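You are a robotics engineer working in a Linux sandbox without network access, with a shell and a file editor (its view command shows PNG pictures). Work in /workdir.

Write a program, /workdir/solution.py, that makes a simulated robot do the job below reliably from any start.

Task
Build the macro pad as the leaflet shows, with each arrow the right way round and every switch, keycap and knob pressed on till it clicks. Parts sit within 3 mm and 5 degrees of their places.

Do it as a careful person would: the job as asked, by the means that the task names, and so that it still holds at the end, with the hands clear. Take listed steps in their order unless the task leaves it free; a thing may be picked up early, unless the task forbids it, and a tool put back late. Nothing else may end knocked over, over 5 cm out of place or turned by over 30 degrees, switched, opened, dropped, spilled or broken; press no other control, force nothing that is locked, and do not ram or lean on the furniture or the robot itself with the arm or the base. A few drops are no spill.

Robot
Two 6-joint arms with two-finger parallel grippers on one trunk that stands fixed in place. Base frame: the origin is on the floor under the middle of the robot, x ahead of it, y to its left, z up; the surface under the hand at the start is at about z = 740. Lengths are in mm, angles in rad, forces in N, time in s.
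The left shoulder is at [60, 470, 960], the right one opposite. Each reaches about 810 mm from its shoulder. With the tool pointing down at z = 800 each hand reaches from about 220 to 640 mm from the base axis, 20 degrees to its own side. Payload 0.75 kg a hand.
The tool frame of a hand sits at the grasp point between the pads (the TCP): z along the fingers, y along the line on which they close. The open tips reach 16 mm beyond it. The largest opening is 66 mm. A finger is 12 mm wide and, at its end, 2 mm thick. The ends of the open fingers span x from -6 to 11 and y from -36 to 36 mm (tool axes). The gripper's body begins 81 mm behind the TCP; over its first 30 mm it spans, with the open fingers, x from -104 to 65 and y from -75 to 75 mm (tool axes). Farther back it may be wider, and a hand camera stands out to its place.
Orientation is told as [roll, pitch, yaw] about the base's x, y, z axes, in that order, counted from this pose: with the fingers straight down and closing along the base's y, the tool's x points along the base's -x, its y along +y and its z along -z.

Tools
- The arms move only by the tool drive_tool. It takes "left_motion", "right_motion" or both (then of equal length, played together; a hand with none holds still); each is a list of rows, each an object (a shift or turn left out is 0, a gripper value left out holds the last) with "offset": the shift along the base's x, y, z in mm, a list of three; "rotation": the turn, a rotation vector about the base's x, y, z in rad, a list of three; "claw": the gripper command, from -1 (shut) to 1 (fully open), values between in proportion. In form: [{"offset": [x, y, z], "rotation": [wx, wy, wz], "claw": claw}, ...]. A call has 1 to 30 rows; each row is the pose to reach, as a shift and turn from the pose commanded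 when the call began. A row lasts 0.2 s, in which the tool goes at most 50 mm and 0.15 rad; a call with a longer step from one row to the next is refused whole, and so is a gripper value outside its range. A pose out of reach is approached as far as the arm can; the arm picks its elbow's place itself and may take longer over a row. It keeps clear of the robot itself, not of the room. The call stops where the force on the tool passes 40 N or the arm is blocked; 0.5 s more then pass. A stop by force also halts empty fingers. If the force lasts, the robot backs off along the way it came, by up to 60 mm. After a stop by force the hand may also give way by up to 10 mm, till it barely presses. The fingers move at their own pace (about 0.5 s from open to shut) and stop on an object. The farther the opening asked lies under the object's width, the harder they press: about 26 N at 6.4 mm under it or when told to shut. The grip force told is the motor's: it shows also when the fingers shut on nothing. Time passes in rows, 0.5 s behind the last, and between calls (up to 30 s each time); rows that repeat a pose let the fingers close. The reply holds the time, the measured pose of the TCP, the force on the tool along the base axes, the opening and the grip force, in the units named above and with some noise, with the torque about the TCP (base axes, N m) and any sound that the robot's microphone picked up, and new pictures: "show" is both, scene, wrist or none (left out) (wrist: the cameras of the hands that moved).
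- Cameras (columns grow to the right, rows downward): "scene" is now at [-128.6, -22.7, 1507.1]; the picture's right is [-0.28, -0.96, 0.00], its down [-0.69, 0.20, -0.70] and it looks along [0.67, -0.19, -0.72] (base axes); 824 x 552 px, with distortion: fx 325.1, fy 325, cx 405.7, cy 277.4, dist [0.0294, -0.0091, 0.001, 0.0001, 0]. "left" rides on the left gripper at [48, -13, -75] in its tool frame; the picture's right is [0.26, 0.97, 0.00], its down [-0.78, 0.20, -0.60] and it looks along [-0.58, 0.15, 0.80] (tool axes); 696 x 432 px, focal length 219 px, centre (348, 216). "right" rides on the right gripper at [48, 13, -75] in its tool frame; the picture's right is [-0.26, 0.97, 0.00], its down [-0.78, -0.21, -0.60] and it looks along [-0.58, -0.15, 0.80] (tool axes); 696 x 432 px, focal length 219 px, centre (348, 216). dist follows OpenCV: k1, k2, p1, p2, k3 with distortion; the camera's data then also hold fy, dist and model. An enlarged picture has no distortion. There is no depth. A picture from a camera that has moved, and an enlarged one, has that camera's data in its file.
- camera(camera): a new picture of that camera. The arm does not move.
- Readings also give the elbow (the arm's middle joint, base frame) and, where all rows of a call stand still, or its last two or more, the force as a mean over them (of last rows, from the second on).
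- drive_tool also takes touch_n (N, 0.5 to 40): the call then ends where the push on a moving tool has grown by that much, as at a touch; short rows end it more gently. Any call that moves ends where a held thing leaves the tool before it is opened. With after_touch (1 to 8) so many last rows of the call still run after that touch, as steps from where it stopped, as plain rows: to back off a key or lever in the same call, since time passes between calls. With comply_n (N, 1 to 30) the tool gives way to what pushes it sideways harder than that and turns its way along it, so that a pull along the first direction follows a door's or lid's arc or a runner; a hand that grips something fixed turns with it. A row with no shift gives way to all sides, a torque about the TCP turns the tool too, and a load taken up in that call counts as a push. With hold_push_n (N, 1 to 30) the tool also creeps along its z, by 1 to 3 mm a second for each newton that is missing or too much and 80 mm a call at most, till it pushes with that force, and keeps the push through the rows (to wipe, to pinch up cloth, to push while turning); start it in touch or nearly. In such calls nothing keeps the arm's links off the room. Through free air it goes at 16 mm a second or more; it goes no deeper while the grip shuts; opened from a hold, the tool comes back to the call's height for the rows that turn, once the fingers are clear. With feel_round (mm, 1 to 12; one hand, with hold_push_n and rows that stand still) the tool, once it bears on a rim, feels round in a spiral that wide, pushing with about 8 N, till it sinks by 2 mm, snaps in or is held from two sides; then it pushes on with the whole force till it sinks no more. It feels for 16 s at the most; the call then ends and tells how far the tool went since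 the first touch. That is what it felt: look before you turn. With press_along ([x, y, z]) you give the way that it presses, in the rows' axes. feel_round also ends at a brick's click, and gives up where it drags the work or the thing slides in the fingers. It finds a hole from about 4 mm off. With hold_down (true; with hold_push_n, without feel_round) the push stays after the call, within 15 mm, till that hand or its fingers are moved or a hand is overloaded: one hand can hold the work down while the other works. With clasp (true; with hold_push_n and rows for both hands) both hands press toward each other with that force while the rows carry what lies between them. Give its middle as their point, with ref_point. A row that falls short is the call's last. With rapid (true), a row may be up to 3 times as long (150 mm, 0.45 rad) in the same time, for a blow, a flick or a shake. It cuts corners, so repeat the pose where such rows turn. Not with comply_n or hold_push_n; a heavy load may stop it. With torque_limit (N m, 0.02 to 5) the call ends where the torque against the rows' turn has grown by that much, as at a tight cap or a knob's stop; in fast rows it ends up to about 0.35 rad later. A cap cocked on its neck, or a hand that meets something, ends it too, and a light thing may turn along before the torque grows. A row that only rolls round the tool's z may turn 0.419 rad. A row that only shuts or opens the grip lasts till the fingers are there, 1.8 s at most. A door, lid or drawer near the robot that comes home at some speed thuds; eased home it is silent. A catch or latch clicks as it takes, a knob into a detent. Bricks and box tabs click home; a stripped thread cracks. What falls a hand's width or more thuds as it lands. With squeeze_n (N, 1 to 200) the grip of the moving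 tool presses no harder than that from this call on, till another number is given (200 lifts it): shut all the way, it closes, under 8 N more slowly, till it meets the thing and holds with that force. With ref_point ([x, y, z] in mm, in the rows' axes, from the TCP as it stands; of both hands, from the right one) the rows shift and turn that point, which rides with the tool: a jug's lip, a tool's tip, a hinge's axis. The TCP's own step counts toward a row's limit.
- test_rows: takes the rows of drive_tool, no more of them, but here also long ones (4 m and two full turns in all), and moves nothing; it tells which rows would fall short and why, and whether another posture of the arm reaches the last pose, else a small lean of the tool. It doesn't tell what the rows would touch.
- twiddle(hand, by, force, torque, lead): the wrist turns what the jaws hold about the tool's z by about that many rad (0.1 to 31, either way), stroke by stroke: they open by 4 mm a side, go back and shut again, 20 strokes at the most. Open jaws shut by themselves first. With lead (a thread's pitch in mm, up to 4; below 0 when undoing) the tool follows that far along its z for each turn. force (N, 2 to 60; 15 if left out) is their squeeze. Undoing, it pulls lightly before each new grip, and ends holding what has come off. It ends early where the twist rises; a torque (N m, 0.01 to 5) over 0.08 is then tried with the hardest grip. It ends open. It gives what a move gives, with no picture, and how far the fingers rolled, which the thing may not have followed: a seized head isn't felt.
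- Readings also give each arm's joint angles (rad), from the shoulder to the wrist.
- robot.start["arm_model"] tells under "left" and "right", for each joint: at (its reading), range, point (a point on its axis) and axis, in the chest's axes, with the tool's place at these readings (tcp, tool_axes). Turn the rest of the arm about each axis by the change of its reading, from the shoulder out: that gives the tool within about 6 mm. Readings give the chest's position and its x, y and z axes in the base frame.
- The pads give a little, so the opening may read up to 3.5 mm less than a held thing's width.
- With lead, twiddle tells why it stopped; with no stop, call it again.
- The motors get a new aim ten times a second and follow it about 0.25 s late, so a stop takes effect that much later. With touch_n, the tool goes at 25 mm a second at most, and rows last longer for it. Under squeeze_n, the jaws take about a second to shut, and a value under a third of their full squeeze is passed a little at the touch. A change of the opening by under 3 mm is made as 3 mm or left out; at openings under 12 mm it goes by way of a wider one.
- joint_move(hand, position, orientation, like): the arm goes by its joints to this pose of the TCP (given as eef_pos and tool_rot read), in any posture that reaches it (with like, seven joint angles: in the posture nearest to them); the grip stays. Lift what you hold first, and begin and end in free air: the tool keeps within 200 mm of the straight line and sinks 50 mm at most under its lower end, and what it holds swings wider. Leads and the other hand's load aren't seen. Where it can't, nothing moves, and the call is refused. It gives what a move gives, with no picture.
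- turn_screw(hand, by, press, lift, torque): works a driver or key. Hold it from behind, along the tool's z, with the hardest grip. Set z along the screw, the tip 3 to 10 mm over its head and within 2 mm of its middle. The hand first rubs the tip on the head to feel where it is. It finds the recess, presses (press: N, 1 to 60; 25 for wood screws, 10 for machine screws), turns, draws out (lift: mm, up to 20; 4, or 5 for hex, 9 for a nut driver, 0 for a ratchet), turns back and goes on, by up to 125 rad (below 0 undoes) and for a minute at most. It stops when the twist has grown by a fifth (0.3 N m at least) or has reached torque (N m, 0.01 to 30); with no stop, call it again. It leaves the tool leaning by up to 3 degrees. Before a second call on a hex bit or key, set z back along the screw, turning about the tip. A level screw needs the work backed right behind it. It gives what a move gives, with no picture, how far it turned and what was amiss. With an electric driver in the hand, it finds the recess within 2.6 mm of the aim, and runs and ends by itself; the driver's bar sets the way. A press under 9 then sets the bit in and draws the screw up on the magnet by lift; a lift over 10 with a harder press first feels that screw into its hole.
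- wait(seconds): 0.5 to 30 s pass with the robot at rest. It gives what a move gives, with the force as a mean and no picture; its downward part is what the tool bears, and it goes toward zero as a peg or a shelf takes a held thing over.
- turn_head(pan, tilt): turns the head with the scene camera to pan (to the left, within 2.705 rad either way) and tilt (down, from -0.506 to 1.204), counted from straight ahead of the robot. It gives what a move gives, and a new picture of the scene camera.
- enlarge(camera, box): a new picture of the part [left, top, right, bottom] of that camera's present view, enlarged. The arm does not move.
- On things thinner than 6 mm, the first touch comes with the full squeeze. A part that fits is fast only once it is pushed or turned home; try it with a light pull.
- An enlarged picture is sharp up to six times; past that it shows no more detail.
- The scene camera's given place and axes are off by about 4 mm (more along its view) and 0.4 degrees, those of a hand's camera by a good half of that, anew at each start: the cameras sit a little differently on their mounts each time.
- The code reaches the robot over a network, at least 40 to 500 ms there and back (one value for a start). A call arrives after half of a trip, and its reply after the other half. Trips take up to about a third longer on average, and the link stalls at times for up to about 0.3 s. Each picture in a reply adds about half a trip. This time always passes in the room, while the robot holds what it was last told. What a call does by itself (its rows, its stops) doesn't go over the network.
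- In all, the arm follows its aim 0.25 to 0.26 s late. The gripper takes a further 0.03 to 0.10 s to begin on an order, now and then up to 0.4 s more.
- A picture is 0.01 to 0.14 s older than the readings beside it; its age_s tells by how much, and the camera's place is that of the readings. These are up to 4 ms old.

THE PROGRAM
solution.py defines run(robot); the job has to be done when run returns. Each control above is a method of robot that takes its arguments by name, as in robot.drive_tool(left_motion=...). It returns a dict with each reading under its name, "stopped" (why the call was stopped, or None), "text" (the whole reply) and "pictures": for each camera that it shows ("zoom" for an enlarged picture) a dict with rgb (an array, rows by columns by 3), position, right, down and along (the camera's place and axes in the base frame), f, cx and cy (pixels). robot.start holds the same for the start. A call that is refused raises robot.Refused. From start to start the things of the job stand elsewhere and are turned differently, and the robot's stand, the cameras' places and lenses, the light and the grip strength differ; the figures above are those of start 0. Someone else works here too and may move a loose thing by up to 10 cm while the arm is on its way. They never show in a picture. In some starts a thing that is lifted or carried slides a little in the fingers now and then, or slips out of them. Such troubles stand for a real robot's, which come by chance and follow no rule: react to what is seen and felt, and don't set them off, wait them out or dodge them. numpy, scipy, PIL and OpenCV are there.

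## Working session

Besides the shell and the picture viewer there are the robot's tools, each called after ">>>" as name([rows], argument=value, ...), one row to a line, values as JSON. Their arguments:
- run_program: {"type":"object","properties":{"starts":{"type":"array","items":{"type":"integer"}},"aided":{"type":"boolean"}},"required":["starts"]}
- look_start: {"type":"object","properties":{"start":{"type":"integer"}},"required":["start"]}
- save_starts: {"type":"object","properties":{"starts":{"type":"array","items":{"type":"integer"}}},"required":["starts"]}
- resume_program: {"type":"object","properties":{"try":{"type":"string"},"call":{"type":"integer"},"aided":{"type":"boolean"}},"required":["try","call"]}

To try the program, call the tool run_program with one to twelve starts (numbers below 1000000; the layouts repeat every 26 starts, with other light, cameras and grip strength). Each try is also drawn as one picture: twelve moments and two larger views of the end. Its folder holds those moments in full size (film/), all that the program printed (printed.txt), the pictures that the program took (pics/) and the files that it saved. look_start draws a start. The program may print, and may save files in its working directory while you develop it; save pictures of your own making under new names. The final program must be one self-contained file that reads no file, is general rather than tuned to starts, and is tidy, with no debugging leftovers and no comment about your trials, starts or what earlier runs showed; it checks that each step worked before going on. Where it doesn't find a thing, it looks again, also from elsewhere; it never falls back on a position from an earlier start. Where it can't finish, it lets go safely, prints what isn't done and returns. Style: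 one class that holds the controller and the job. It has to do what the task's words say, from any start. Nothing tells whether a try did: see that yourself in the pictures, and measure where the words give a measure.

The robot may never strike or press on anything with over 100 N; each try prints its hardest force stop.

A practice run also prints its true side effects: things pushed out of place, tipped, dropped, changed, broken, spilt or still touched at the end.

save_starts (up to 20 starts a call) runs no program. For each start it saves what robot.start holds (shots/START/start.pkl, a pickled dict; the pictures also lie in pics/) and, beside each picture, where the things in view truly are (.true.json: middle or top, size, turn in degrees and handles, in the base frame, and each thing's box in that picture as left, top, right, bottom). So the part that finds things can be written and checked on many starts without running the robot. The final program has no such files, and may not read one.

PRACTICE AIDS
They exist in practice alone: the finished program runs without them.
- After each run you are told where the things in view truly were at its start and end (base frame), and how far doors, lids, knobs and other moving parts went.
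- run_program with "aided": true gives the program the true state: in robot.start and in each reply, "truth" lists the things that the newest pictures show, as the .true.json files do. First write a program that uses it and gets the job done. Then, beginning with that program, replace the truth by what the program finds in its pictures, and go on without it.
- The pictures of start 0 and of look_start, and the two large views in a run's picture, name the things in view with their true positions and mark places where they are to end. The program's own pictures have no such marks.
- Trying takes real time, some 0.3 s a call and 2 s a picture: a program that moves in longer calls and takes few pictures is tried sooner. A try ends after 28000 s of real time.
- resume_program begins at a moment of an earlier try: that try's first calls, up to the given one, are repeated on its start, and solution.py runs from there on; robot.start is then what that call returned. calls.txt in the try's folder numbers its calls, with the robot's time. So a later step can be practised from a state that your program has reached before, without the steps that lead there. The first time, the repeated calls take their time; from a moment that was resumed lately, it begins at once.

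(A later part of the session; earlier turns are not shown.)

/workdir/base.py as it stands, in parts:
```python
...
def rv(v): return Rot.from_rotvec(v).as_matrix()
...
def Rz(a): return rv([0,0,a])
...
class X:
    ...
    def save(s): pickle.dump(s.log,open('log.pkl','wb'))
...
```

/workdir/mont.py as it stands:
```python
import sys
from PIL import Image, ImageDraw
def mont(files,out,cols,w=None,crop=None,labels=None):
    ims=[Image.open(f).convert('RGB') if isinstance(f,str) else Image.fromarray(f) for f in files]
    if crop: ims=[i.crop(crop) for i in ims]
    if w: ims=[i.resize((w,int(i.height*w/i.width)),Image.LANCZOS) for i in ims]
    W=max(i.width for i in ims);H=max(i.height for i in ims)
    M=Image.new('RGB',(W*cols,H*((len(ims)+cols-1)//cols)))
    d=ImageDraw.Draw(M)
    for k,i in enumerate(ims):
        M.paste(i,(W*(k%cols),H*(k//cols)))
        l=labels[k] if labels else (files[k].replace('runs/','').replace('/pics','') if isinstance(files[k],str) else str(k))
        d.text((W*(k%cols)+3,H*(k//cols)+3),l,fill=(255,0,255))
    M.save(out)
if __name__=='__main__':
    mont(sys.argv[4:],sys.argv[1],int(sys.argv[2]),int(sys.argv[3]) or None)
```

View /workdir/tmp/a.png

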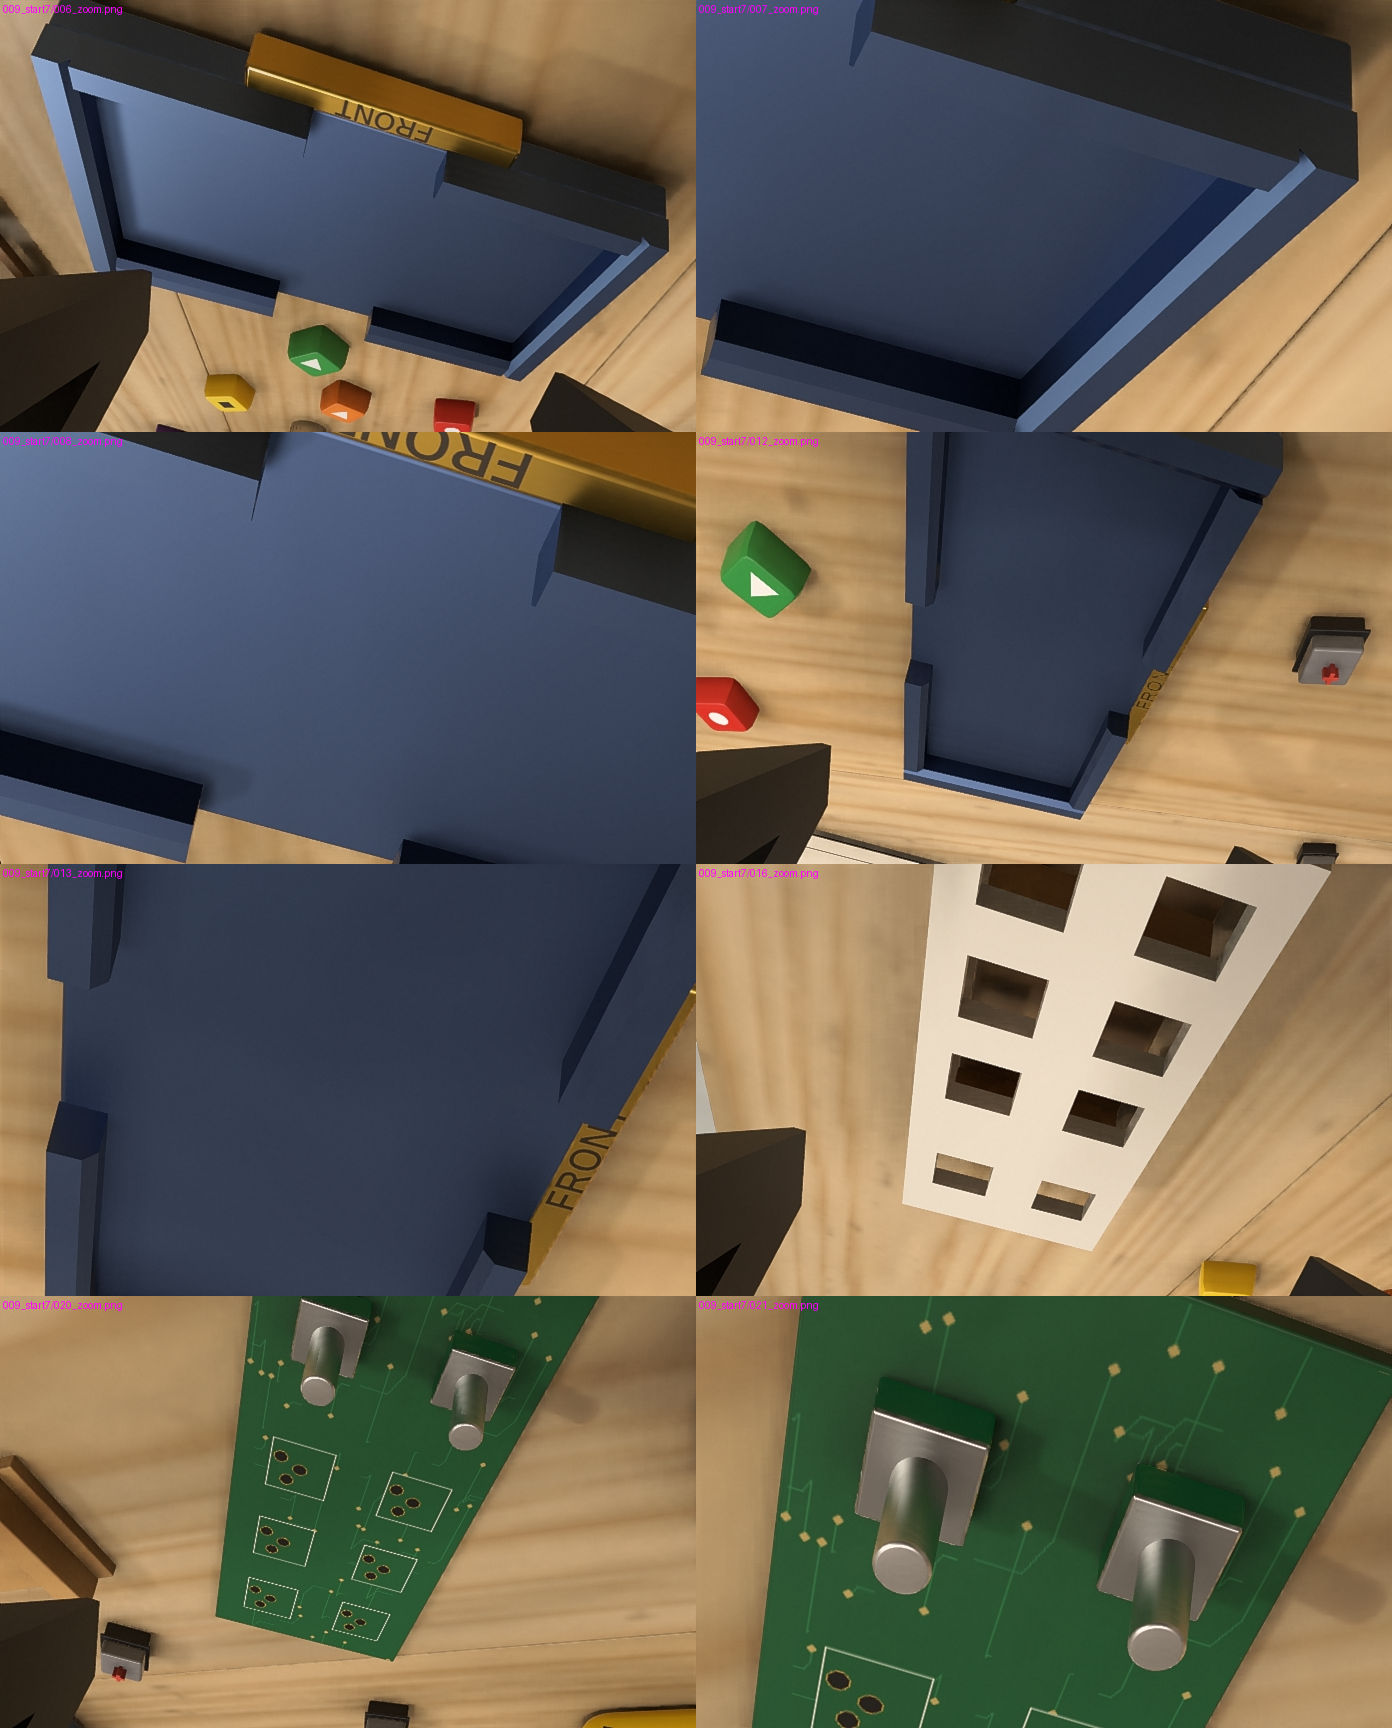

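View /workdir/tmp/b.png

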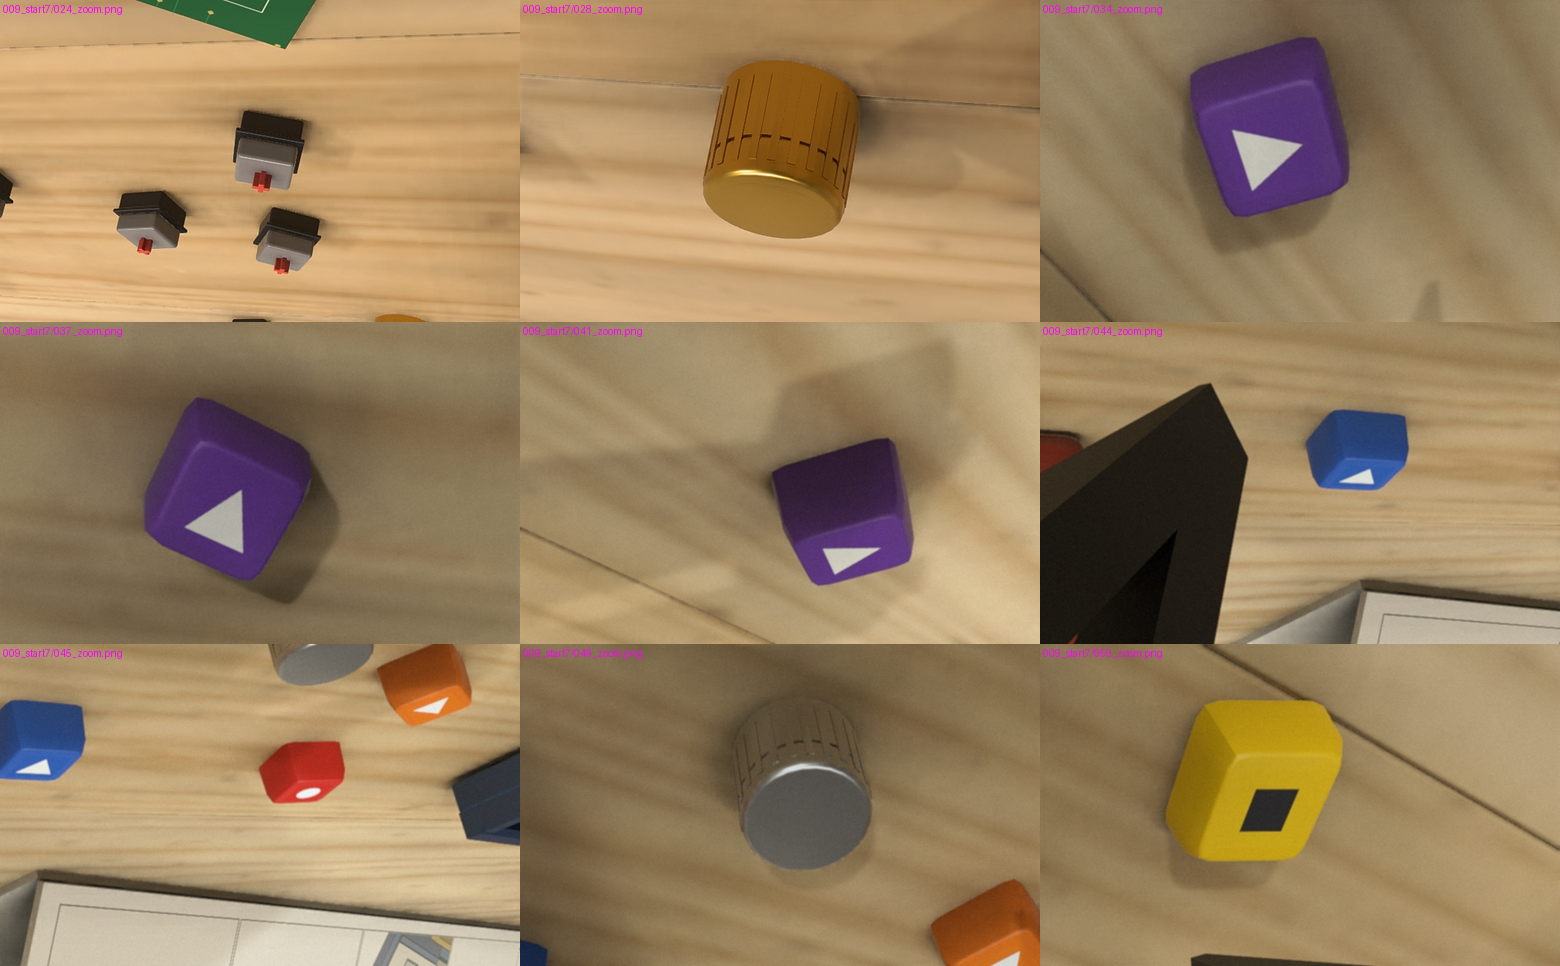

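```bash
cd /workdir
cat > tmp/rough.py <<'E'
import json,numpy as np,sys
sys.path.insert(0,'/workdir')
from base import *
from scipy.optimize import least_squares
def cam(f):
    j=json.load(open(f)); return np.array([j['right'],j['down'],j['along']]).T,np.array(j['position']),j['f'],np.array([j['cx'],j['cy']])
def go(f,c,yaw,obj,img,qs):
    Rc,C,F,pp=cam(f)
    def T(x): return rv(x[3:])@Rz(np.radians(yaw)),np.array(c)+x[:3]
    def res(x):
        R,t=T(x); p=(np.array(obj)@R.T+t-C)@Rc
        return np.r_[(F*p[:,:2]/p[:,2:]+pp-img).ravel(),x[:3]*.02,x[3:]*2]
    s=least_squares(res,np.zeros(6)); print(f,s.x[:3].round(1),np.degrees(s.x[3:]).round(1),np.abs(s.fun).max().round(2))
    R,t=T(s.x)
    for q in qs:
        d=R.T@Rc@np.r_[(np.array(q[:2])-pp)/F,1];o=R.T@(C-t)
        print('  ',q,(o+d*((q[2]-o[2])/d[2])).round(1))
d='runs/008_start7/pics/'
go(d+'021_zoom.json',[328,60,759],-87,[[62,-28,0],[-62,-28,0],[-62,28,0]],[[116,65],[581,163],[508,327]],[(178,109,0),(233,120,0),(231,173,0),(315,136,0),(367,146,0),(358,198,0),(404,154,0),(456,165,0),(489,172,0),(541,183,0),(522,230,0),(300,230,0),(349,240,0),(343,281,0)])
go(d+'035_zoom.json',[338,306,742],147,[[-62,28,0],[62,28,0],[62,-28,0]][::1] if 0 else [[-62,-28,0],[62,-28,0],[62,28,0]],[[136,42],[584,174],[503,330]],[(172,88,0),(228,103,0),(222,155,0),(267,115,0),(320,129,0),(360,140,0),(408,153,0),(254,208,0),(301,219,0),(293,260,0),(506,226,17),(468,309,17)])
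go(d+'007_zoom.json',[470,109,761],170,[[69.5,-35.5,0],[-69.5,-35.5,0],[-69.5,35.5,0]],[[81,34],[638,191],[522,390]],[(105,40,0),(319,102,0),(318,114,0),(431,136,0),(366,358,0),(276,336,0),(266,60,-11),(497,127,-11),(278,319,-11),(366,339,-11)])
E
python3 tmp/rough.py; python3 - <<'E'
from PIL import Image
import numpy as np
a=Image.open('/workdir/runs/009_start7/pics/007_zoom.png').convert('RGB');b=Image.open('/workdir/runs/009_start7/pics/013_zoom.png').convert('RGB')
M=Image.new('RGB',(1392,432));M.paste(a,(0,0));M.paste(b,(696,0))
m=(np.clip(np.array(M)/130.,0,1)**.7*255).astype('uint8');Image.fromarray(m).save('/workdir/tmp/a.png')
E
```

```text
runs/008_start7/pics/021_zoom.json [ 0.5 -0.7  4.5] [-4.6 -2.  -0.6] 0.16
   (178, 109, 0) [ 47.7 -21.    0. ]
   (233, 120, 0) [ 34.2 -21.    0. ]
   (231, 173, 0) [33.8 -7.5  0. ]
   (315, 136, 0) [ 13.1 -21.1   0. ]
   (367, 146, 0) [ -1.  -21.2   0. ]
   (358, 198, 0) [-1.6 -6.9  0. ]
   (404, 154, 0) [-11.4 -21.   -0. ]
   (456, 165, 0) [-26.6 -20.9   0. ]
   (489, 172, 0) [-36.6 -20.8   0. ]
   (541, 183, 0) [-52.8 -20.6   0. ]
   (522, 230, 0) [-52.9  -6.1   0. ]
   (300, 230, 0) [13.2  5.4  0. ]
   (349, 240, 0) [-1.5  6.   0. ]
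   (343, 281, 0) [-2.4 19.8  0. ]
runs/008_start7/pics/035_zoom.json [-0.5 -1.1  3.8] [-148.    97.8   -6.4] 5.17
   (172, 88, 0) [-53.2 -20.1   0. ]
   (228, 103, 0) [-39.4 -20.3  -0. ]
   (222, 155, 0) [-39.4  -7.    0. ]
   (267, 115, 0) [-29.4 -20.1   0. ]
   (320, 129, 0) [-15.3 -20.3   0. ]
   (360, 140, 0) [ -4.1 -20.3   0. ]
   (408, 153, 0) [  9.7 -20.4   0. ]
   (254, 208, 0) [-28.8   5.5   0. ]
   (301, 219, 0) [-15.    5.5   0. ]
   (293, 260, 0) [-14.7  19.    0. ]
   (506, 226, 17) [54.4 -2.7 17. ]
   (468, 309, 17) [54.4 31.4 17. ]
runs/008_start7/pics/007_zoom.json [ 1.3 -4.2  2.9] [-1.1  1.6 -0.4] 0.08
   (105, 40, 0) [ 64.5 -35.6   0. ]
   (319, 102, 0) [ 16.2 -35.3   0. ]
   (318, 114, 0) [ 15.9 -32.7   0. ]
   (431, 136, 0) [-12.  -34.7   0. ]
   (366, 358, 0) [-14.4  35.2   0. ]
   (276, 336, 0) [15.1 33.8  0. ]
   (266, 60, -11) [ 30.9 -39.2 -11. ]
   (497, 127, -11) [-30.4 -39.2 -11. ]
   (278, 319, -11) [ 15.6  34.7 -11. ]
   (366, 339, -11) [-14.7  35.4 -11. ]
```

View /workdir/tmp/a.png

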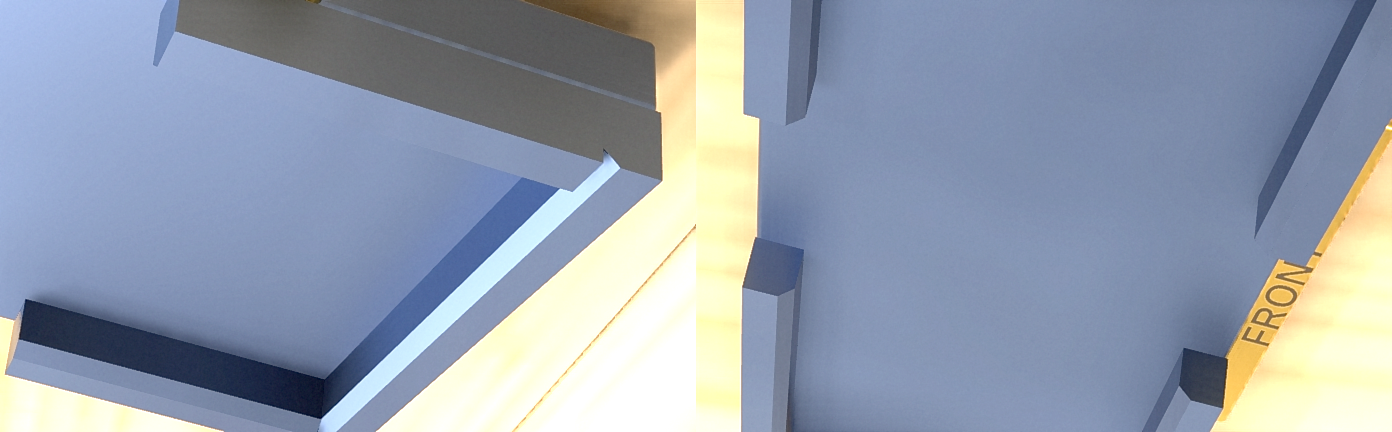

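```bash
mkdir -p /workdir/src; cd /workdir; cat > src/a_geom.py <<'E'
"""Builds the macro pad of the leaflet: board, plate, six switches, six keycaps, two knobs.

Lengths are in mm, angles in rad. A pose is a 4 x 4 matrix. A part's frame has its origin in the middle of its
underside, x to the leaflet's right, y to the leaflet's back and z up.
"""
import itertools
from types import SimpleNamespace as Record

import cv2
import numpy as np
from scipy.spatial import ConvexHull
from scipy.spatial.transform import Rotation

TABLE = 740.0
UP = np.array([0.0, 0.0, 1.0])
DOWNWARD = np.diag([-1.0, 1.0, -1.0, 1.0])


# ---------------------------------------------------------------- poses

def pose(place=(0, 0, 0), turn=(0, 0, 0)):
    matrix = np.eye(4)
    matrix[:3, :3] = cv2.Rodrigues(np.asarray(turn, float))[0]
    matrix[:3, 3] = place
    return matrix


def flat(x, y, z, yaw=0.0):
    return pose((x, y, z), (0, 0, yaw))


def inverse(matrix):
    result = np.eye(4)
    result[:3, :3] = matrix[:3, :3].T
    result[:3, 3] = -matrix[:3, :3].T @ matrix[:3, 3]
    return result


def apply(matrix, points):
    return np.asarray(points, float) @ matrix[:3, :3].T + matrix[:3, 3]


def turn_of(matrix):
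    return Rotation.from_matrix(matrix[:3, :3]).as_rotvec()


def yaw_of(matrix):
    return np.arctan2(matrix[1, 0] - matrix[0, 1], matrix[0, 0] + matrix[1, 1])


def tilt_of(matrix):
    return np.arccos(np.clip(matrix[2, 2], -1, 1))


def gap(start, end):
    """Shift and turn, along the base axes, that lead from one pose to another."""
    return np.r_[end[:3, 3] - start[:3, 3], turn_of(end[:3, :3] @ start[:3, :3].T)]


def moved(matrix, step):
    """The pose after a shift and a turn about its own origin, both along the base axes."""
    result = pose(turn=step[3:] if len(step) > 3 else (0, 0, 0)) @ matrix
    result[:3, 3] = matrix[:3, 3] + step[:3]
    return result


def wrap(angle, period=2 * np.pi):
    return (angle + period / 2) % period - period / 2


def norm(vectors):
    return np.linalg.norm(vectors, axis=-1)
E
cat > src/c_fit.py <<'E'


# ---------------------------------------------------------------- pictures and edge fitting

def view_of(picture):
    frame = np.eye(4)
    frame[:3, :3] = Rotation.from_matrix(np.c_[picture["right"], picture["down"], picture["along"]]).as_matrix()
    frame[:3, 3] = picture["position"]
    return Record(rgb=np.asarray(picture["rgb"]), frame=frame, f=float(picture["f"]),
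                  middle=np.array([picture["cx"], picture["cy"]]) - 0.5, cues={}, screens=[])


def project(view, points):
    local = (np.asarray(points, float) - view.frame[:3, 3]) @ view.frame[:3, :3]
    return view.f * local[..., :2] / np.maximum(local[..., 2:], 1.0) + view.middle


def rays(view, pixels):
    pixels = np.asarray(pixels, float)
    return np.concatenate([(pixels - view.middle) / view.f, np.ones_like(pixels[..., :1])], -1) @ view.frame[:3, :3].T


def on_level(view, pixels, height):
    ray = rays(view, pixels)
    return view.frame[:3, 3] + ray * ((height - view.frame[2, 3]) / np.minimum(ray[..., 2:], -1e-3))


def inside(view, pixels, margin=0):
    rows, columns = view.rgb.shape[:2]
    return np.all((pixels >= margin) & (pixels <= [columns - 1 - margin, rows - 1 - margin]), axis=-1)


def hidden(points, eye, solids):
    """Which points are screened from the eye by one of the convex solids (given by their planes)."""
    result = np.zeros(len(points), bool)
    for planes in solids:
        start = points @ planes[:, :3].T + planes[:, 3]
        slope = (planes[:, :3] @ eye + planes[:, 3]) - start
        cross = -start / np.where(np.abs(slope) < 1e-9, 1e-9, slope)
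        enter = np.where(slope < 0, cross, 0).max(1)
        leave = np.where(slope >= 0, cross, 1).min(1)
        result |= np.maximum(enter, 0) < leave
    return result


def placed(solids, frame):
    back = inverse(frame)
    return [planes @ back for planes in solids]


def edge_points(view, shape, frame, spacing):
    """Visible points on a shape's edges, about `spacing` pixels apart; an edge's cue is higher on its left."""
    world = apply(frame, shape.corners)
    pixels = project(view, world)
    chains = [(shape.lines[:, :2], shape.lines[:, 2])] if len(shape.lines) else []
    for members, cue in shape.outlines:
        ring = members[cv2.convexHull(pixels[members].astype(np.float32), clockwise=True, returnPoints=False)[:, 0]]
        chains.append((np.c_[ring, np.roll(ring, -1)], np.full(len(ring), cue)))
    ends, cues = (np.concatenate(column) for column in zip(*chains))
    along = pixels[ends[:, 1]] - pixels[ends[:, 0]]
    length = np.minimum(norm(along), 2000)
    total = np.cumsum(length)
    marks = np.arange(spacing / 2, total[-1], spacing)
    which = np.searchsorted(total, marks)
    share = 1 - (total[which] - marks) / length[which]
    ends, cues, along = ends[which], cues[which], along[which]
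    local = shape.corners[ends[:, 0]] * (1 - share[:, None]) + shape.corners[ends[:, 1]] * share[:, None]
    world = apply(frame, local)
    eye = view.frame[:3, 3]
    keep = inside(view, project(view, world), 3) & ((world - eye) @ view.frame[:3, 2] > 20)
    keep[keep] = ~hidden(local[keep], apply(inverse(frame), eye), shape.solids)
    keep[keep] = ~hidden(world[keep], eye, view.screens)
    normal = np.c_[along[:, 1], -along[:, 0]] / norm(along)[:, None]
    return Record(local=local[keep], normal=normal[keep], cues=cues[keep], ends=ends[keep], share=share[keep])


def cue_image(view, cue, blur):
    """The picture as one cue sees it, in logarithmic units so that the light's strength drops out."""
    name = "any" if CUES[cue] == "any" else CUES[cue]
    if (name, blur) not in view.cues:
        smooth = cv2.GaussianBlur(view.rgb.astype(np.float32), (0, 0), blur)
        view.cues[name, blur] = cue_value(name, np.log(smooth + 14))
    return view.cues[name, blur]


def cue_value(name, logs):
    if name == "any":
        return logs
    if name in CAP_TINTS:
        tint = np.stack([logs[..., 0] - logs[..., 1], logs[..., 2] - logs[..., 1]], -1)
        return -np.minimum(norm(tint - np.float32(CAP_TINTS[name])), 0.9)
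    return logs @ np.float32(CUE_WEIGHTS[name])


def responses(view, pixels, normal, cues, offsets, blur):
    """Edge strength at the given offsets along each point's normal."""
    result = np.zeros((len(pixels), len(offsets)), np.float32)
    tangent = np.c_[-normal[:, 1], normal[:, 0]]
    half = max(1.0, blur)
    for cue in np.unique(cues):
        group = cues == cue
        image = cue_image(view, cue, blur)

        def profile(shift):
            line = pixels[group, None] + (offsets + shift)[None, :, None] * normal[group, None]
            spots = [(line + side * tangent[group, None]).astype(np.float32) for side in (-1.5 * half, 0, 1.5 * half)]
            return sum(cv2.remap(image, spot, None, cv2.INTER_LINEAR, borderMode=cv2.BORDER_REPLICATE)
                       for spot in spots) / 3

        if CUES[cue] == "stripe":
            wide = 1.5 * half + 1
            result[group] = profile(0) - np.maximum(profile(wide), profile(-wide))
        elif CUES[cue] == "any":
            result[group] = 0.6 * norm(profile(half) - profile(-half))
        else:
            result[group] = profile(half) - profile(-half)
    return result


def find_edges(view, shape, frame, reach, spacing):
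    """For each visible edge point, the four best edges of the picture within `reach` pixels along its normal."""
    points = edge_points(view, shape, frame, spacing)
    points.pixels = project(view, apply(frame, points.local))
    blur = 0.8 if reach < 7 else 1.5
    step = blur / 1.6
    offsets = step * np.arange(-int(reach / step) - 1, int(reach / step) + 2)
    strength = responses(view, points.pixels, points.normal, points.cues, offsets, blur)
    before, here, after = strength[:, :-2], strength[:, 1:-1], strength[:, 2:]
    peaks = np.where((here >= before) & (here > after) & (here > 0.02), here, 0)
    fine = offsets[1:-1] + step * 0.5 * (after - before) / np.maximum(2 * here - before - after, 1e-6)
    best = np.argsort(-peaks, axis=1)[:, :4]
    peaks = np.take_along_axis(peaks, best, 1)
    points.offsets = np.where(peaks > 0, np.take_along_axis(fine, best, 1), 99.0)
    points.merit = peaks / (peaks + 0.08) * np.sqrt(peaks / np.maximum(peaks[:, :1], 1e-6))
    return points


def match(view, points, frame, width):
    """Distance of each point to the edge that suits it best, and a weight that fades with that distance."""
    shift = np.sum((project(view, apply(frame, points.local)) - points.pixels) * points.normal, 1)
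    misses = points.offsets - shift[:, None]
    weights = points.merit / (1 + (misses / width) ** 2) ** 2
    best = np.argmax(weights, 1)[:, None]
    return np.take_along_axis(misses, best, 1)[:, 0], np.take_along_axis(weights, best, 1)[:, 0]


def pixel_slopes(view, points, frame):
    """How each point moves along its normal with a shift and a turn of the frame."""
    world = apply(frame, points.local)
    local = (world - view.frame[:3, 3]) @ view.frame[:3, :3]
    depth = local[:, 2:]
    slope = np.c_[points.normal, -np.sum(points.normal * local[:, :2] / depth, 1)] * view.f / depth
    slope = slope @ view.frame[:3, :3].T
    return np.c_[slope, np.cross(world - frame[:3, 3], slope)]


def fit(views, shape, start, spread, reaches=(12, 6, 3), prior=None):
    """Refines a pose on the edges in some views. `spread` is the prior's covariance, or its six deviations."""
    spread = np.asarray(spread, float)
    stiffness = np.linalg.inv(spread) if spread.ndim == 2 else np.diag(spread ** -2.0)
    prior = start if prior is None else prior
    frame, system = start, stiffness
    for reach in reaches:
        found = [find_edges(view, shape, frame, reach, 4.0) for view in views]
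        for width in np.geomspace(reach / 2, max(reach / 5, 0.9), 5):
            system, pull = stiffness.copy(), stiffness @ gap(frame, prior)
            for view, points in zip(views, found):
                miss, weight = match(view, points, frame, width)
                slopes = pixel_slopes(view, points, frame)
                weighted = slopes.T * (weight / (4 + 2 * width ** 2))
                system += weighted @ slopes
                pull += weighted @ miss
            frame = moved(frame, np.linalg.solve(system, pull))
    weights = np.concatenate([match(view, points, frame, 2.0)[1] for view, points in zip(views, found)])
    return Record(frame=frame, score=float(weights.mean()) if len(weights) > 12 else 0.0, count=len(weights),
                  spread=np.linalg.inv(system))


def search(view, shape, starts, reach, coarse=3, keep=3):
    """Slides the edges of each starting pose over the picture; gives the best few poses, shifted sideways."""
    small = shrunk(view, coarse)
    span = int(reach / coarse) + 1
    size = 2 * span + 1
    results = []
    for start in starts:
        points = edge_points(small, shape, start, 3.0)
        if len(points.cues) < 12:
            continue
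        pixels = np.rint(project(small, apply(start, points.local))).astype(int)
        sectors = np.rint(np.arctan2(points.normal[:, 1], points.normal[:, 0]) * 8 / np.pi).astype(int) % 16
        votes = np.zeros((size, size), np.float32)
        for (column, row), cue, sector in zip(pixels, points.cues, sectors):
            votes += edge_map(small, cue, sector, span)[row:row + size, column:column + size]
        _, top, _, spot = cv2.minMaxLoc(votes)
        depth = (start[:3, 3] - view.frame[:3, 3]) @ view.frame[:3, 2]
        shift = view.frame[:3, :2] @ (np.array(spot) - span) * depth / small.f
        results.append((top / (len(pixels) + 10), moved(start, shift)))
    return [frame for _, frame in sorted(results, key=lambda result: -result[0])[:keep]]


def shrunk(view, factor):
    if ("shrunk", factor) not in view.cues:
        rgb = cv2.resize(view.rgb, None, fx=1 / factor, fy=1 / factor, interpolation=cv2.INTER_AREA)
        view.cues["shrunk", factor] = Record(rgb=rgb, frame=view.frame, f=view.f / factor, cues={},
                                             middle=(view.middle + 0.5) / factor - 0.5)
    small = view.cues["shrunk", factor]
    small.screens = view.screens
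    return small


def edge_map(view, cue, sector, border):
    """How well each pixel suits an edge of this cue whose normal points into one of 16 sectors."""
    key = ("map", cue, sector, border)
    if key not in view.cues:
        image = cue_image(view, cue, 0.7)
        right, down = np.cos(sector * np.pi / 8), np.sin(sector * np.pi / 8)
        slope_right, slope_down = (cv2.Sobel(image, cv2.CV_32F, *order) / 4 for order in ((1, 0), (0, 1)))
        across, along = right * slope_right + down * slope_down, right * slope_down - down * slope_right
        if CUES[cue] == "any":
            strength = 0.6 * (norm(across) - norm(along))
        elif CUES[cue] == "stripe":
            strength = 2 * (image - cv2.GaussianBlur(image, (0, 0), 2))
        else:
            strength = across - np.abs(along)
        strength = np.maximum(strength, 0)
        merit = cv2.GaussianBlur(cv2.dilate(strength / (strength + 0.15), np.ones((2, 2))), (0, 0), 0.7)
        view.cues[key] = np.pad(merit.astype(np.float32), border)
    return view.cues[key]
E
cat > src/b_shapes.py <<'E'


# ---------------------------------------------------------------- shapes of the parts

CAP_TINTS = {"red": (1.45, 0.0), "orange": (0.7, -1.0), "yellow": (0.17, -1.6),
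             "green": (-0.75, -0.62), "blue": (-0.9, 0.6), "purple": (0.6, 0.95)}
CUE_WEIGHTS = {"white": (0, 0.3, 0.7), "dark": (-0.4, -0.4, -0.2), "light": (0.3, 0.3, 0.4), "stem": (1.4, -0.7, -0.7),
               "navy": (-1, 0, 1), "board": (-1, 1, 0), "stripe": (0.7, 0, 0.3), "gold": (0.5, 0.5, -1)}
CUES = ["any", *CUE_WEIGHTS, *CAP_TINTS]

D = dict(k0=-42., kp=24., ky=13., nx=41., ny=13., hole=14.6, nhole=14., pw=124., ph=56., pt=5.,
         bt=2., sq=13.6, eb=11., eh=5., sd=6., st=19.,
         cw=139., ch=71., cz=21., fz=10., iw=125., ih=57., cham=2.5, chz=2.5, notch=15., barw=30., bary=40.5, barz=10.,
         lw=14., lz=5., fw=15.6, ft=1., uw=13.6, uz=11.6, ur=1., sw=4., sa=1.2, sz=15.5,
         capb=18., capt=15., caph=11., capr=2., cape=.8, capz=1., tri0=3.5, tri1=4.5, triw=4.2, dot=3.3, sqm=3.2,
         kd=19., kh=16., ke=1.)


def rectangle(width, depth, z, x=0.0, y=0.0):
    return np.array([[x + sx * width / 2, y + sy * depth / 2, z] for sx, sy in ((-1, -1), (1, -1), (1, 1), (-1, 1))])


def block(width, depth, bottom, top, x=0.0, y=0.0):
    return np.r_[rectangle(width, depth, bottom, x, y), rectangle(width, depth, top, x, y)]


def circle(radius, z, x=0.0, y=0.0, count=32):
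    angles = np.arange(count) * 2 * np.pi / count
    return np.c_[x + radius * np.cos(angles), y + radius * np.sin(angles), np.full(count, z)]


def rounded(width, radius, z):
    angles = np.arange(4)[:, None] * np.pi / 2 + np.linspace(0, np.pi / 2, 4)
    middles = (width / 2 - radius) * np.array([[1, 1], [-1, 1], [-1, -1], [1, -1]])
    rim = middles[:, None] + radius * np.stack([np.cos(angles), np.sin(angles)], -1)
    return np.c_[rim.reshape(-1, 2), np.full(16, z)]


def planes_of(corners, margin=-0.12):
    planes = np.unique(ConvexHull(corners).equations.round(4), axis=0)
    return planes - [0, 0, 0, margin]


def make_shape(solids=(), outlines=(), loops=(), strokes=()):
    """Solids screen what is behind them; outlines of convex bodies, closed loops and open strokes are the edges."""
    corners, lines, hulls = [], [], []
    for kind, items in (("outline", outlines), ("loop", loops), ("stroke", strokes)):
        for points, cue in items:
            members = np.arange(len(points)) + len(corners)
            corners.extend(points)
            if kind == "outline":
                hulls.append((members, CUES.index(cue)))
            else:
                pairs = list(zip(members, np.roll(members, -1)))
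                lines.extend((a, b, CUES.index(cue)) for a, b in (pairs if kind == "loop" else pairs[:-1]))
    return Record(corners=np.array(corners, float), lines=np.array(lines, int).reshape(-1, 3), outlines=hulls,
                  solids=[planes_of(points) for points in solids])


def key_spots(d):
    return [(d['k0'] + d['kp'] * i, s * d['ky']) for s in (1, -1) for i in range(3)]


def plate_shape(d):
    body = block(d['pw'], d['ph'], 0, d['pt'])
    holes = [rectangle(d['hole'], d['hole'], d['pt'], *s) for s in key_spots(d)]
    holes += [rectangle(d['nhole'], d['nhole'], d['pt'], d['nx'], s * d['ny']) for s in (1, -1)]
    return make_shape([body], [], [(body[4:], "white")] + [(hole[::-1], "white") for hole in holes])


def board_shape(d):
    body = block(d['pw'], d['ph'], 0, d['bt'])
    cans = [block(d['eb'], d['eb'], d['bt'], d['bt'] + d['eh'], d['nx'], s * d['ny']) for s in (1, -1)]
    shafts = [np.r_[circle(d['sd'] / 2, d['bt'], d['nx'], s * d['ny'], 12), circle(d['sd'] / 2, d['st'], d['nx'], s * d['ny'], 12)] for s in (1, -1)]
    return make_shape([body] + cans + shafts, [(body, "board")] + [(s, "any") for s in shafts],
                      [(rectangle(d['sq'], d['sq'], d['bt'], *s), "stripe") for s in key_spots(d)]
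                      + [(can[4:], "any") for can in cans] + [(s[12:], "any") for s in shafts])


def case_shape(d):
    X, Y, Z, F, x, y, c, n = d['cw'] / 2, d['ch'] / 2, d['cz'], d['fz'], d['iw'] / 2, d['ih'] / 2, d['cham'], d['notch']
    low = Z - d['chz']
    solids = [block(2 * X, 2 * Y, 0, F), block(2 * d['barw'], d['bary'] - Y, 0, d['barz'], 0, -(Y + d['bary']) / 2)]
    strokes = []
    for sx in (1, -1):
        solids.append(np.array([[sx * a, b, z] for b in (-Y, Y) for a, z in ((X, F), (X, Z), (x + c, Z), (x, low), (x, F))]))
        strokes += [([[sx * X, -sx * Y, Z], [sx * X, sx * Y, Z]], "any"), ([[sx * (x + c), -y - c, Z], [sx * (x + c), y + c, Z]], "any"),
                    ([[sx * x, -y, low], [sx * x, y, low]], "any"), ([[sx * x, -y, F], [sx * x, y, F]], "any"),
                    ([[sx * X, -sx * Y, 0], [sx * X, sx * Y, 0]], "dark")]
        for sy in (1, -1):
            profile = ((Y, F), (Y, Z), (y + c, Z), (y, low), (y, F))
            solids.append(np.array([[sx * a, sy * b, z] for a in (n, X) for b, z in profile]))
            strokes += [([[sx * n, sy * b, z] for b, z in profile], "any"), ([[sx * X, sy * Y, 0], [sx * X, sy * Y, Z]], "any")]
            strokes += [([[sx * n, sy * b, z], [sx * a, sy * b, z]], "any") for a, b, z in ((X, Y, Z), (x, y, low), (x, y, F))]
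    strokes += [([[n, Y, F], [-n, Y, F]], "navy"), ([[-n, -Y, F], [n, -Y, F]], "navy"),
                ([[X, Y, 0], [-X, Y, 0]], "dark"), ([[-X, -Y, 0], [X, -Y, 0]], "dark")]
    return make_shape(solids, [(solids[1], "gold")], [], strokes)


def switch_shape(d):
    foot = np.r_[rounded(d['lw'], .5, 0), rounded(d['lw'], .5, d['lz'])]
    top = d['lz'] + d['ft']
    flange = block(d['fw'], d['fw'], d['lz'], top)
    housing = np.r_[rounded(d['uw'], d['ur'], top), rounded(d['uw'], d['ur'], d['uz'] - d['ur']), rounded(d['uw'] - .6 * d['ur'], .7 * d['ur'], d['uz'] - .3 * d['ur']), rounded(d['uw'] - 2 * d['ur'], .05, d['uz'])]
    arms = [block(d['sw'], d['sa'], d['uz'], d['sz']), block(d['sa'], d['sw'], d['uz'], d['sz'])]
    return make_shape([foot, flange, housing] + arms, [(foot, "dark"), (flange, "dark"), (housing, "any")] + [(arm, "stem") for arm in arms])


def cap_shape(d, colour, mark):
    e = d['cape']
    body = np.r_[rounded(d['capb'], d['capr'], 0), rounded(d['capb'], d['capr'], d['capz']), rounded(d['capt'], d['capr'], d['caph'] - e), rounded(d['capt'] - 2 * e, d['capr'] - e, d['caph'])]
    if mark == "dot":
        loop = (circle(d['dot'], d['caph']), "white")
    elif mark == "square":
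        loop = (rectangle(2 * d['sqm'], 2 * d['sqm'], d['caph']), "dark")
    else:
        loop = (apply(flat(0, 0, d['caph'], mark), [[d['tri1'], 0, 0], [-d['tri0'], d['triw'], 0], [-d['tri0'], -d['triw'], 0]]), "white")
    return make_shape([body], [(body, colour)], [loop])


def knob_shape(d):
    r, h, e = d['kd'] / 2, d['kh'], d['ke']
    body = np.r_[circle(r, 0), circle(r, h - e), circle(r - .3 * e, h - .3 * e), circle(r - e, h)]
    return make_shape([body], [(body, "any")], [(circle(r - e, h), "any")])
E
cat > dev.py <<'E'
import json,glob,pickle,os,sys,numpy as np,cv2
from PIL import Image
from mont import mont
np.set_printoptions(precision=3,suppress=True,linewidth=170)
for _f in sorted(glob.glob('/workdir/src/[a-e]_*.py')): exec(compile(open(_f).read(),_f,'exec'))
def load(f):
    j=json.load(open(f[:-4]+'.json')); j['rgb']=np.array(Image.open(f).convert('RGB')); return view_of(j)
def draw(view,shape,frame,img=None,col=(0,255,255),sp=5):
    img=view.rgb.copy() if img is None else img
    p=edge_points(view,shape,frame,sp)
    for u in project(view,apply(frame,p.local)): cv2.circle(img,(int(u[0]*16),int(u[1]*16)),12,col,-1,cv2.LINE_AA,4)
    return img
E
cat > tmp/cal.py <<'E'
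import sys; sys.path.insert(0,'/workdir')
from dev import *
from scipy.optimize import least_squares
def fingers(view,side):
    cam=np.eye(4); s=-1 if side=='left' else 1
    a=np.array([-.58,-.15*s,.8]);r=np.array([-.26*s,.97,0]);cam[:3,:3]=Rotation.from_matrix(np.c_[r,np.cross(a,r),a]).as_matrix();cam[:3,3]=[48,13*s,-75]
    tool=view.frame@inverse(cam)
    so=[planes_of(np.array([[x,k*y,z] for x,y,z in [(-6,33,16),(6,33,16),(-6,36,16),(6,36,16),(-25,33,-60),(25,33,-60),(-25,70,-60),(25,70,-60)]],float),2) for k in(1,-1)]
    return placed(so,tool)
def calib(make,items,names,d,rounds=4,out='tmp/a.png',cols=3,w=520,prior=1.):
    views=[];fr=[]
    for f,T,side in items:
        v=load('/workdir/runs/'+f+'_zoom.png'); v.screens=fingers(v,side); sh=make(d)
        ax=v.frame[:3,2]
        st=[moved(T,np.r_[ax*z,0,0,a]) for a in(-.06,0,.06) for z in(-6,0,6)]
        c=search(v,sh,st,150,coarse=4,keep=4)
        r=max((fit([v],sh,s,[10,10,8,.07,.07,.1],(24,12,6,3)) for s in c),key=lambda r:r.score)
        views.append(v);fr.append(r.frame)
    d0=dict(d)
    for k in range(rounds):
        sh=make(d); reach=(10,6,4,3,3,3)[k]
        pts=[find_edges(v,sh,T,reach,4.) for v,T in zip(views,fr)]
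        ms=[match(v,p,T,reach/2) for v,p,T in zip(views,pts,fr)]
        base=np.array([d[n] for n in names])
        C0=sh.corners; dC=[make({**d,n:d[n]+.01}).corners-C0 for n in names]
        def res(x):
            C=C0+sum(c*(a/.01) for c,a in zip(dC,x[:len(names)])); o=[]
            for i,(v,p,T,(m,w_)) in enumerate(zip(views,pts,fr,ms)):
                L=C[p.ends[:,0]]*(1-p.share[:,None])+C[p.ends[:,1]]*p.share[:,None]
                s=x[len(names)+6*i:len(names)+6*i+6]*[1,1,1,.01,.01,.01]
                o.append((np.sum((project(v,apply(moved(T,s),L))-p.pixels)*p.normal,1)-m)*np.sqrt(w_))
                o.append(gap(items[i][1],moved(T,s))*[.2,.2,.2,20,20,20])
            return np.r_[np.concatenate(o),(base+x[:len(names)]-[d0[n] for n in names])*prior]
        s=least_squares(res,np.zeros(len(names)+6*len(views)),loss='soft_l1',f_scale=.5)
        d={**d,**dict(zip(names,base+s.x[:len(names)]))}
        fr=[moved(T,s.x[len(names)+6*i:len(names)+6*i+6]*[1,1,1,.01,.01,.01]) for i,T in enumerate(fr)]
    print({n:round(float(d[n]),2) for n in names})
    sh=make(d)
    for it,v,T in zip(items,views,fr):
        g=gap(it[1],T);r=fit([v],sh,T,[10,10,8,.07,.07,.1],(3,));print(it[0],g[:3].round(1),np.degrees(g[3:]).round(1),round(r.score,2),r.count,np.sqrt(np.diag(r.spread))*[1,1,1,57,57,57])
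    mont([draw(v,sh,T) for v,T in zip(views,fr)],'/workdir/'+out,cols,w)
    return d
r=np.radians
A='008_start7/pics/';B='009_start7/pics/'
if __name__=='__main__':
    d=dict(D)
    T=flat(328,60,754,r(-87))
    d=calib(plate_shape,[(A+'021',T,'left'),(A+'026',T,'left'),(B+'016',T,'left')],['k0','kp','ky','nx','ny','hole','nhole','ph'],d,6)
    T=flat(338,306,740,r(147))
    d=calib(board_shape,[(A+'030',T,'left'),(A+'035',T,'left'),(B+'020',T,'left'),(B+'021',T,'left')],['k0','kp','ky','nx','ny','bt','sq','eb','eh','sd','st','ph'],d,6,out='tmp/b.png',cols=2)
E
python3 tmp/cal.py
```

```text
{'k0': -44.11, 'kp': 24.55, 'ky': 13.29, 'nx': 40.34, 'ny': 13.26, 'hole': 14.27, 'nhole': 13.82, 'ph': 55.11}
008_start7/pics/021 [-0.4 -1.5  5.5] [-0.4 -0.1  0.1] 0.8 616 [0.083 0.058 0.173 0.295 0.305 0.106]
008_start7/pics/026 [ 1.3 -0.   5.4] [-0.4 -0.2  0.1] 0.86 642 [0.046 0.074 0.182 0.188 0.435 0.066]
009_start7/pics/016 [1.8 3.2 4.2] [-0.2 -0.1  0.2] 0.83 736 [0.037 0.139 0.117 0.077 0.15  0.053]
{'k0': -46.18, 'kp': 25.01, 'ky': 13.34, 'nx': 40.04, 'ny': 13.51, 'bt': 2.08, 'sq': 13.95, 'eb': 11.91, 'eh': 5.18, 'sd': 6.07, 'st': 18.64, 'ph': 55.72}
008_start7/pics/030 [ 1.2 -1.1  1.8] [-0.  -0.2 -0.2] 0.77 654 [0.091 0.054 0.237 0.305 0.285 0.073]
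008_start7/pics/035 [ 0.7 -1.2  1.6] [-0.9 -0.5 -0.3] 0.79 626 [0.063 0.069 0.162 0.277 0.27  0.103]
009_start7/pics/020 [-0.7  0.9  0.9] [ 0.   0.4 -0.2] 0.77 756 [0.169 0.093 0.168 0.131 0.114 0.054]
009_start7/pics/021 [-1.1  1.   1.2] [ 0.1  0.5 -0.2] 0.67 681 [0.073 0.053 0.095 0.085 0.101 0.06 ]
```

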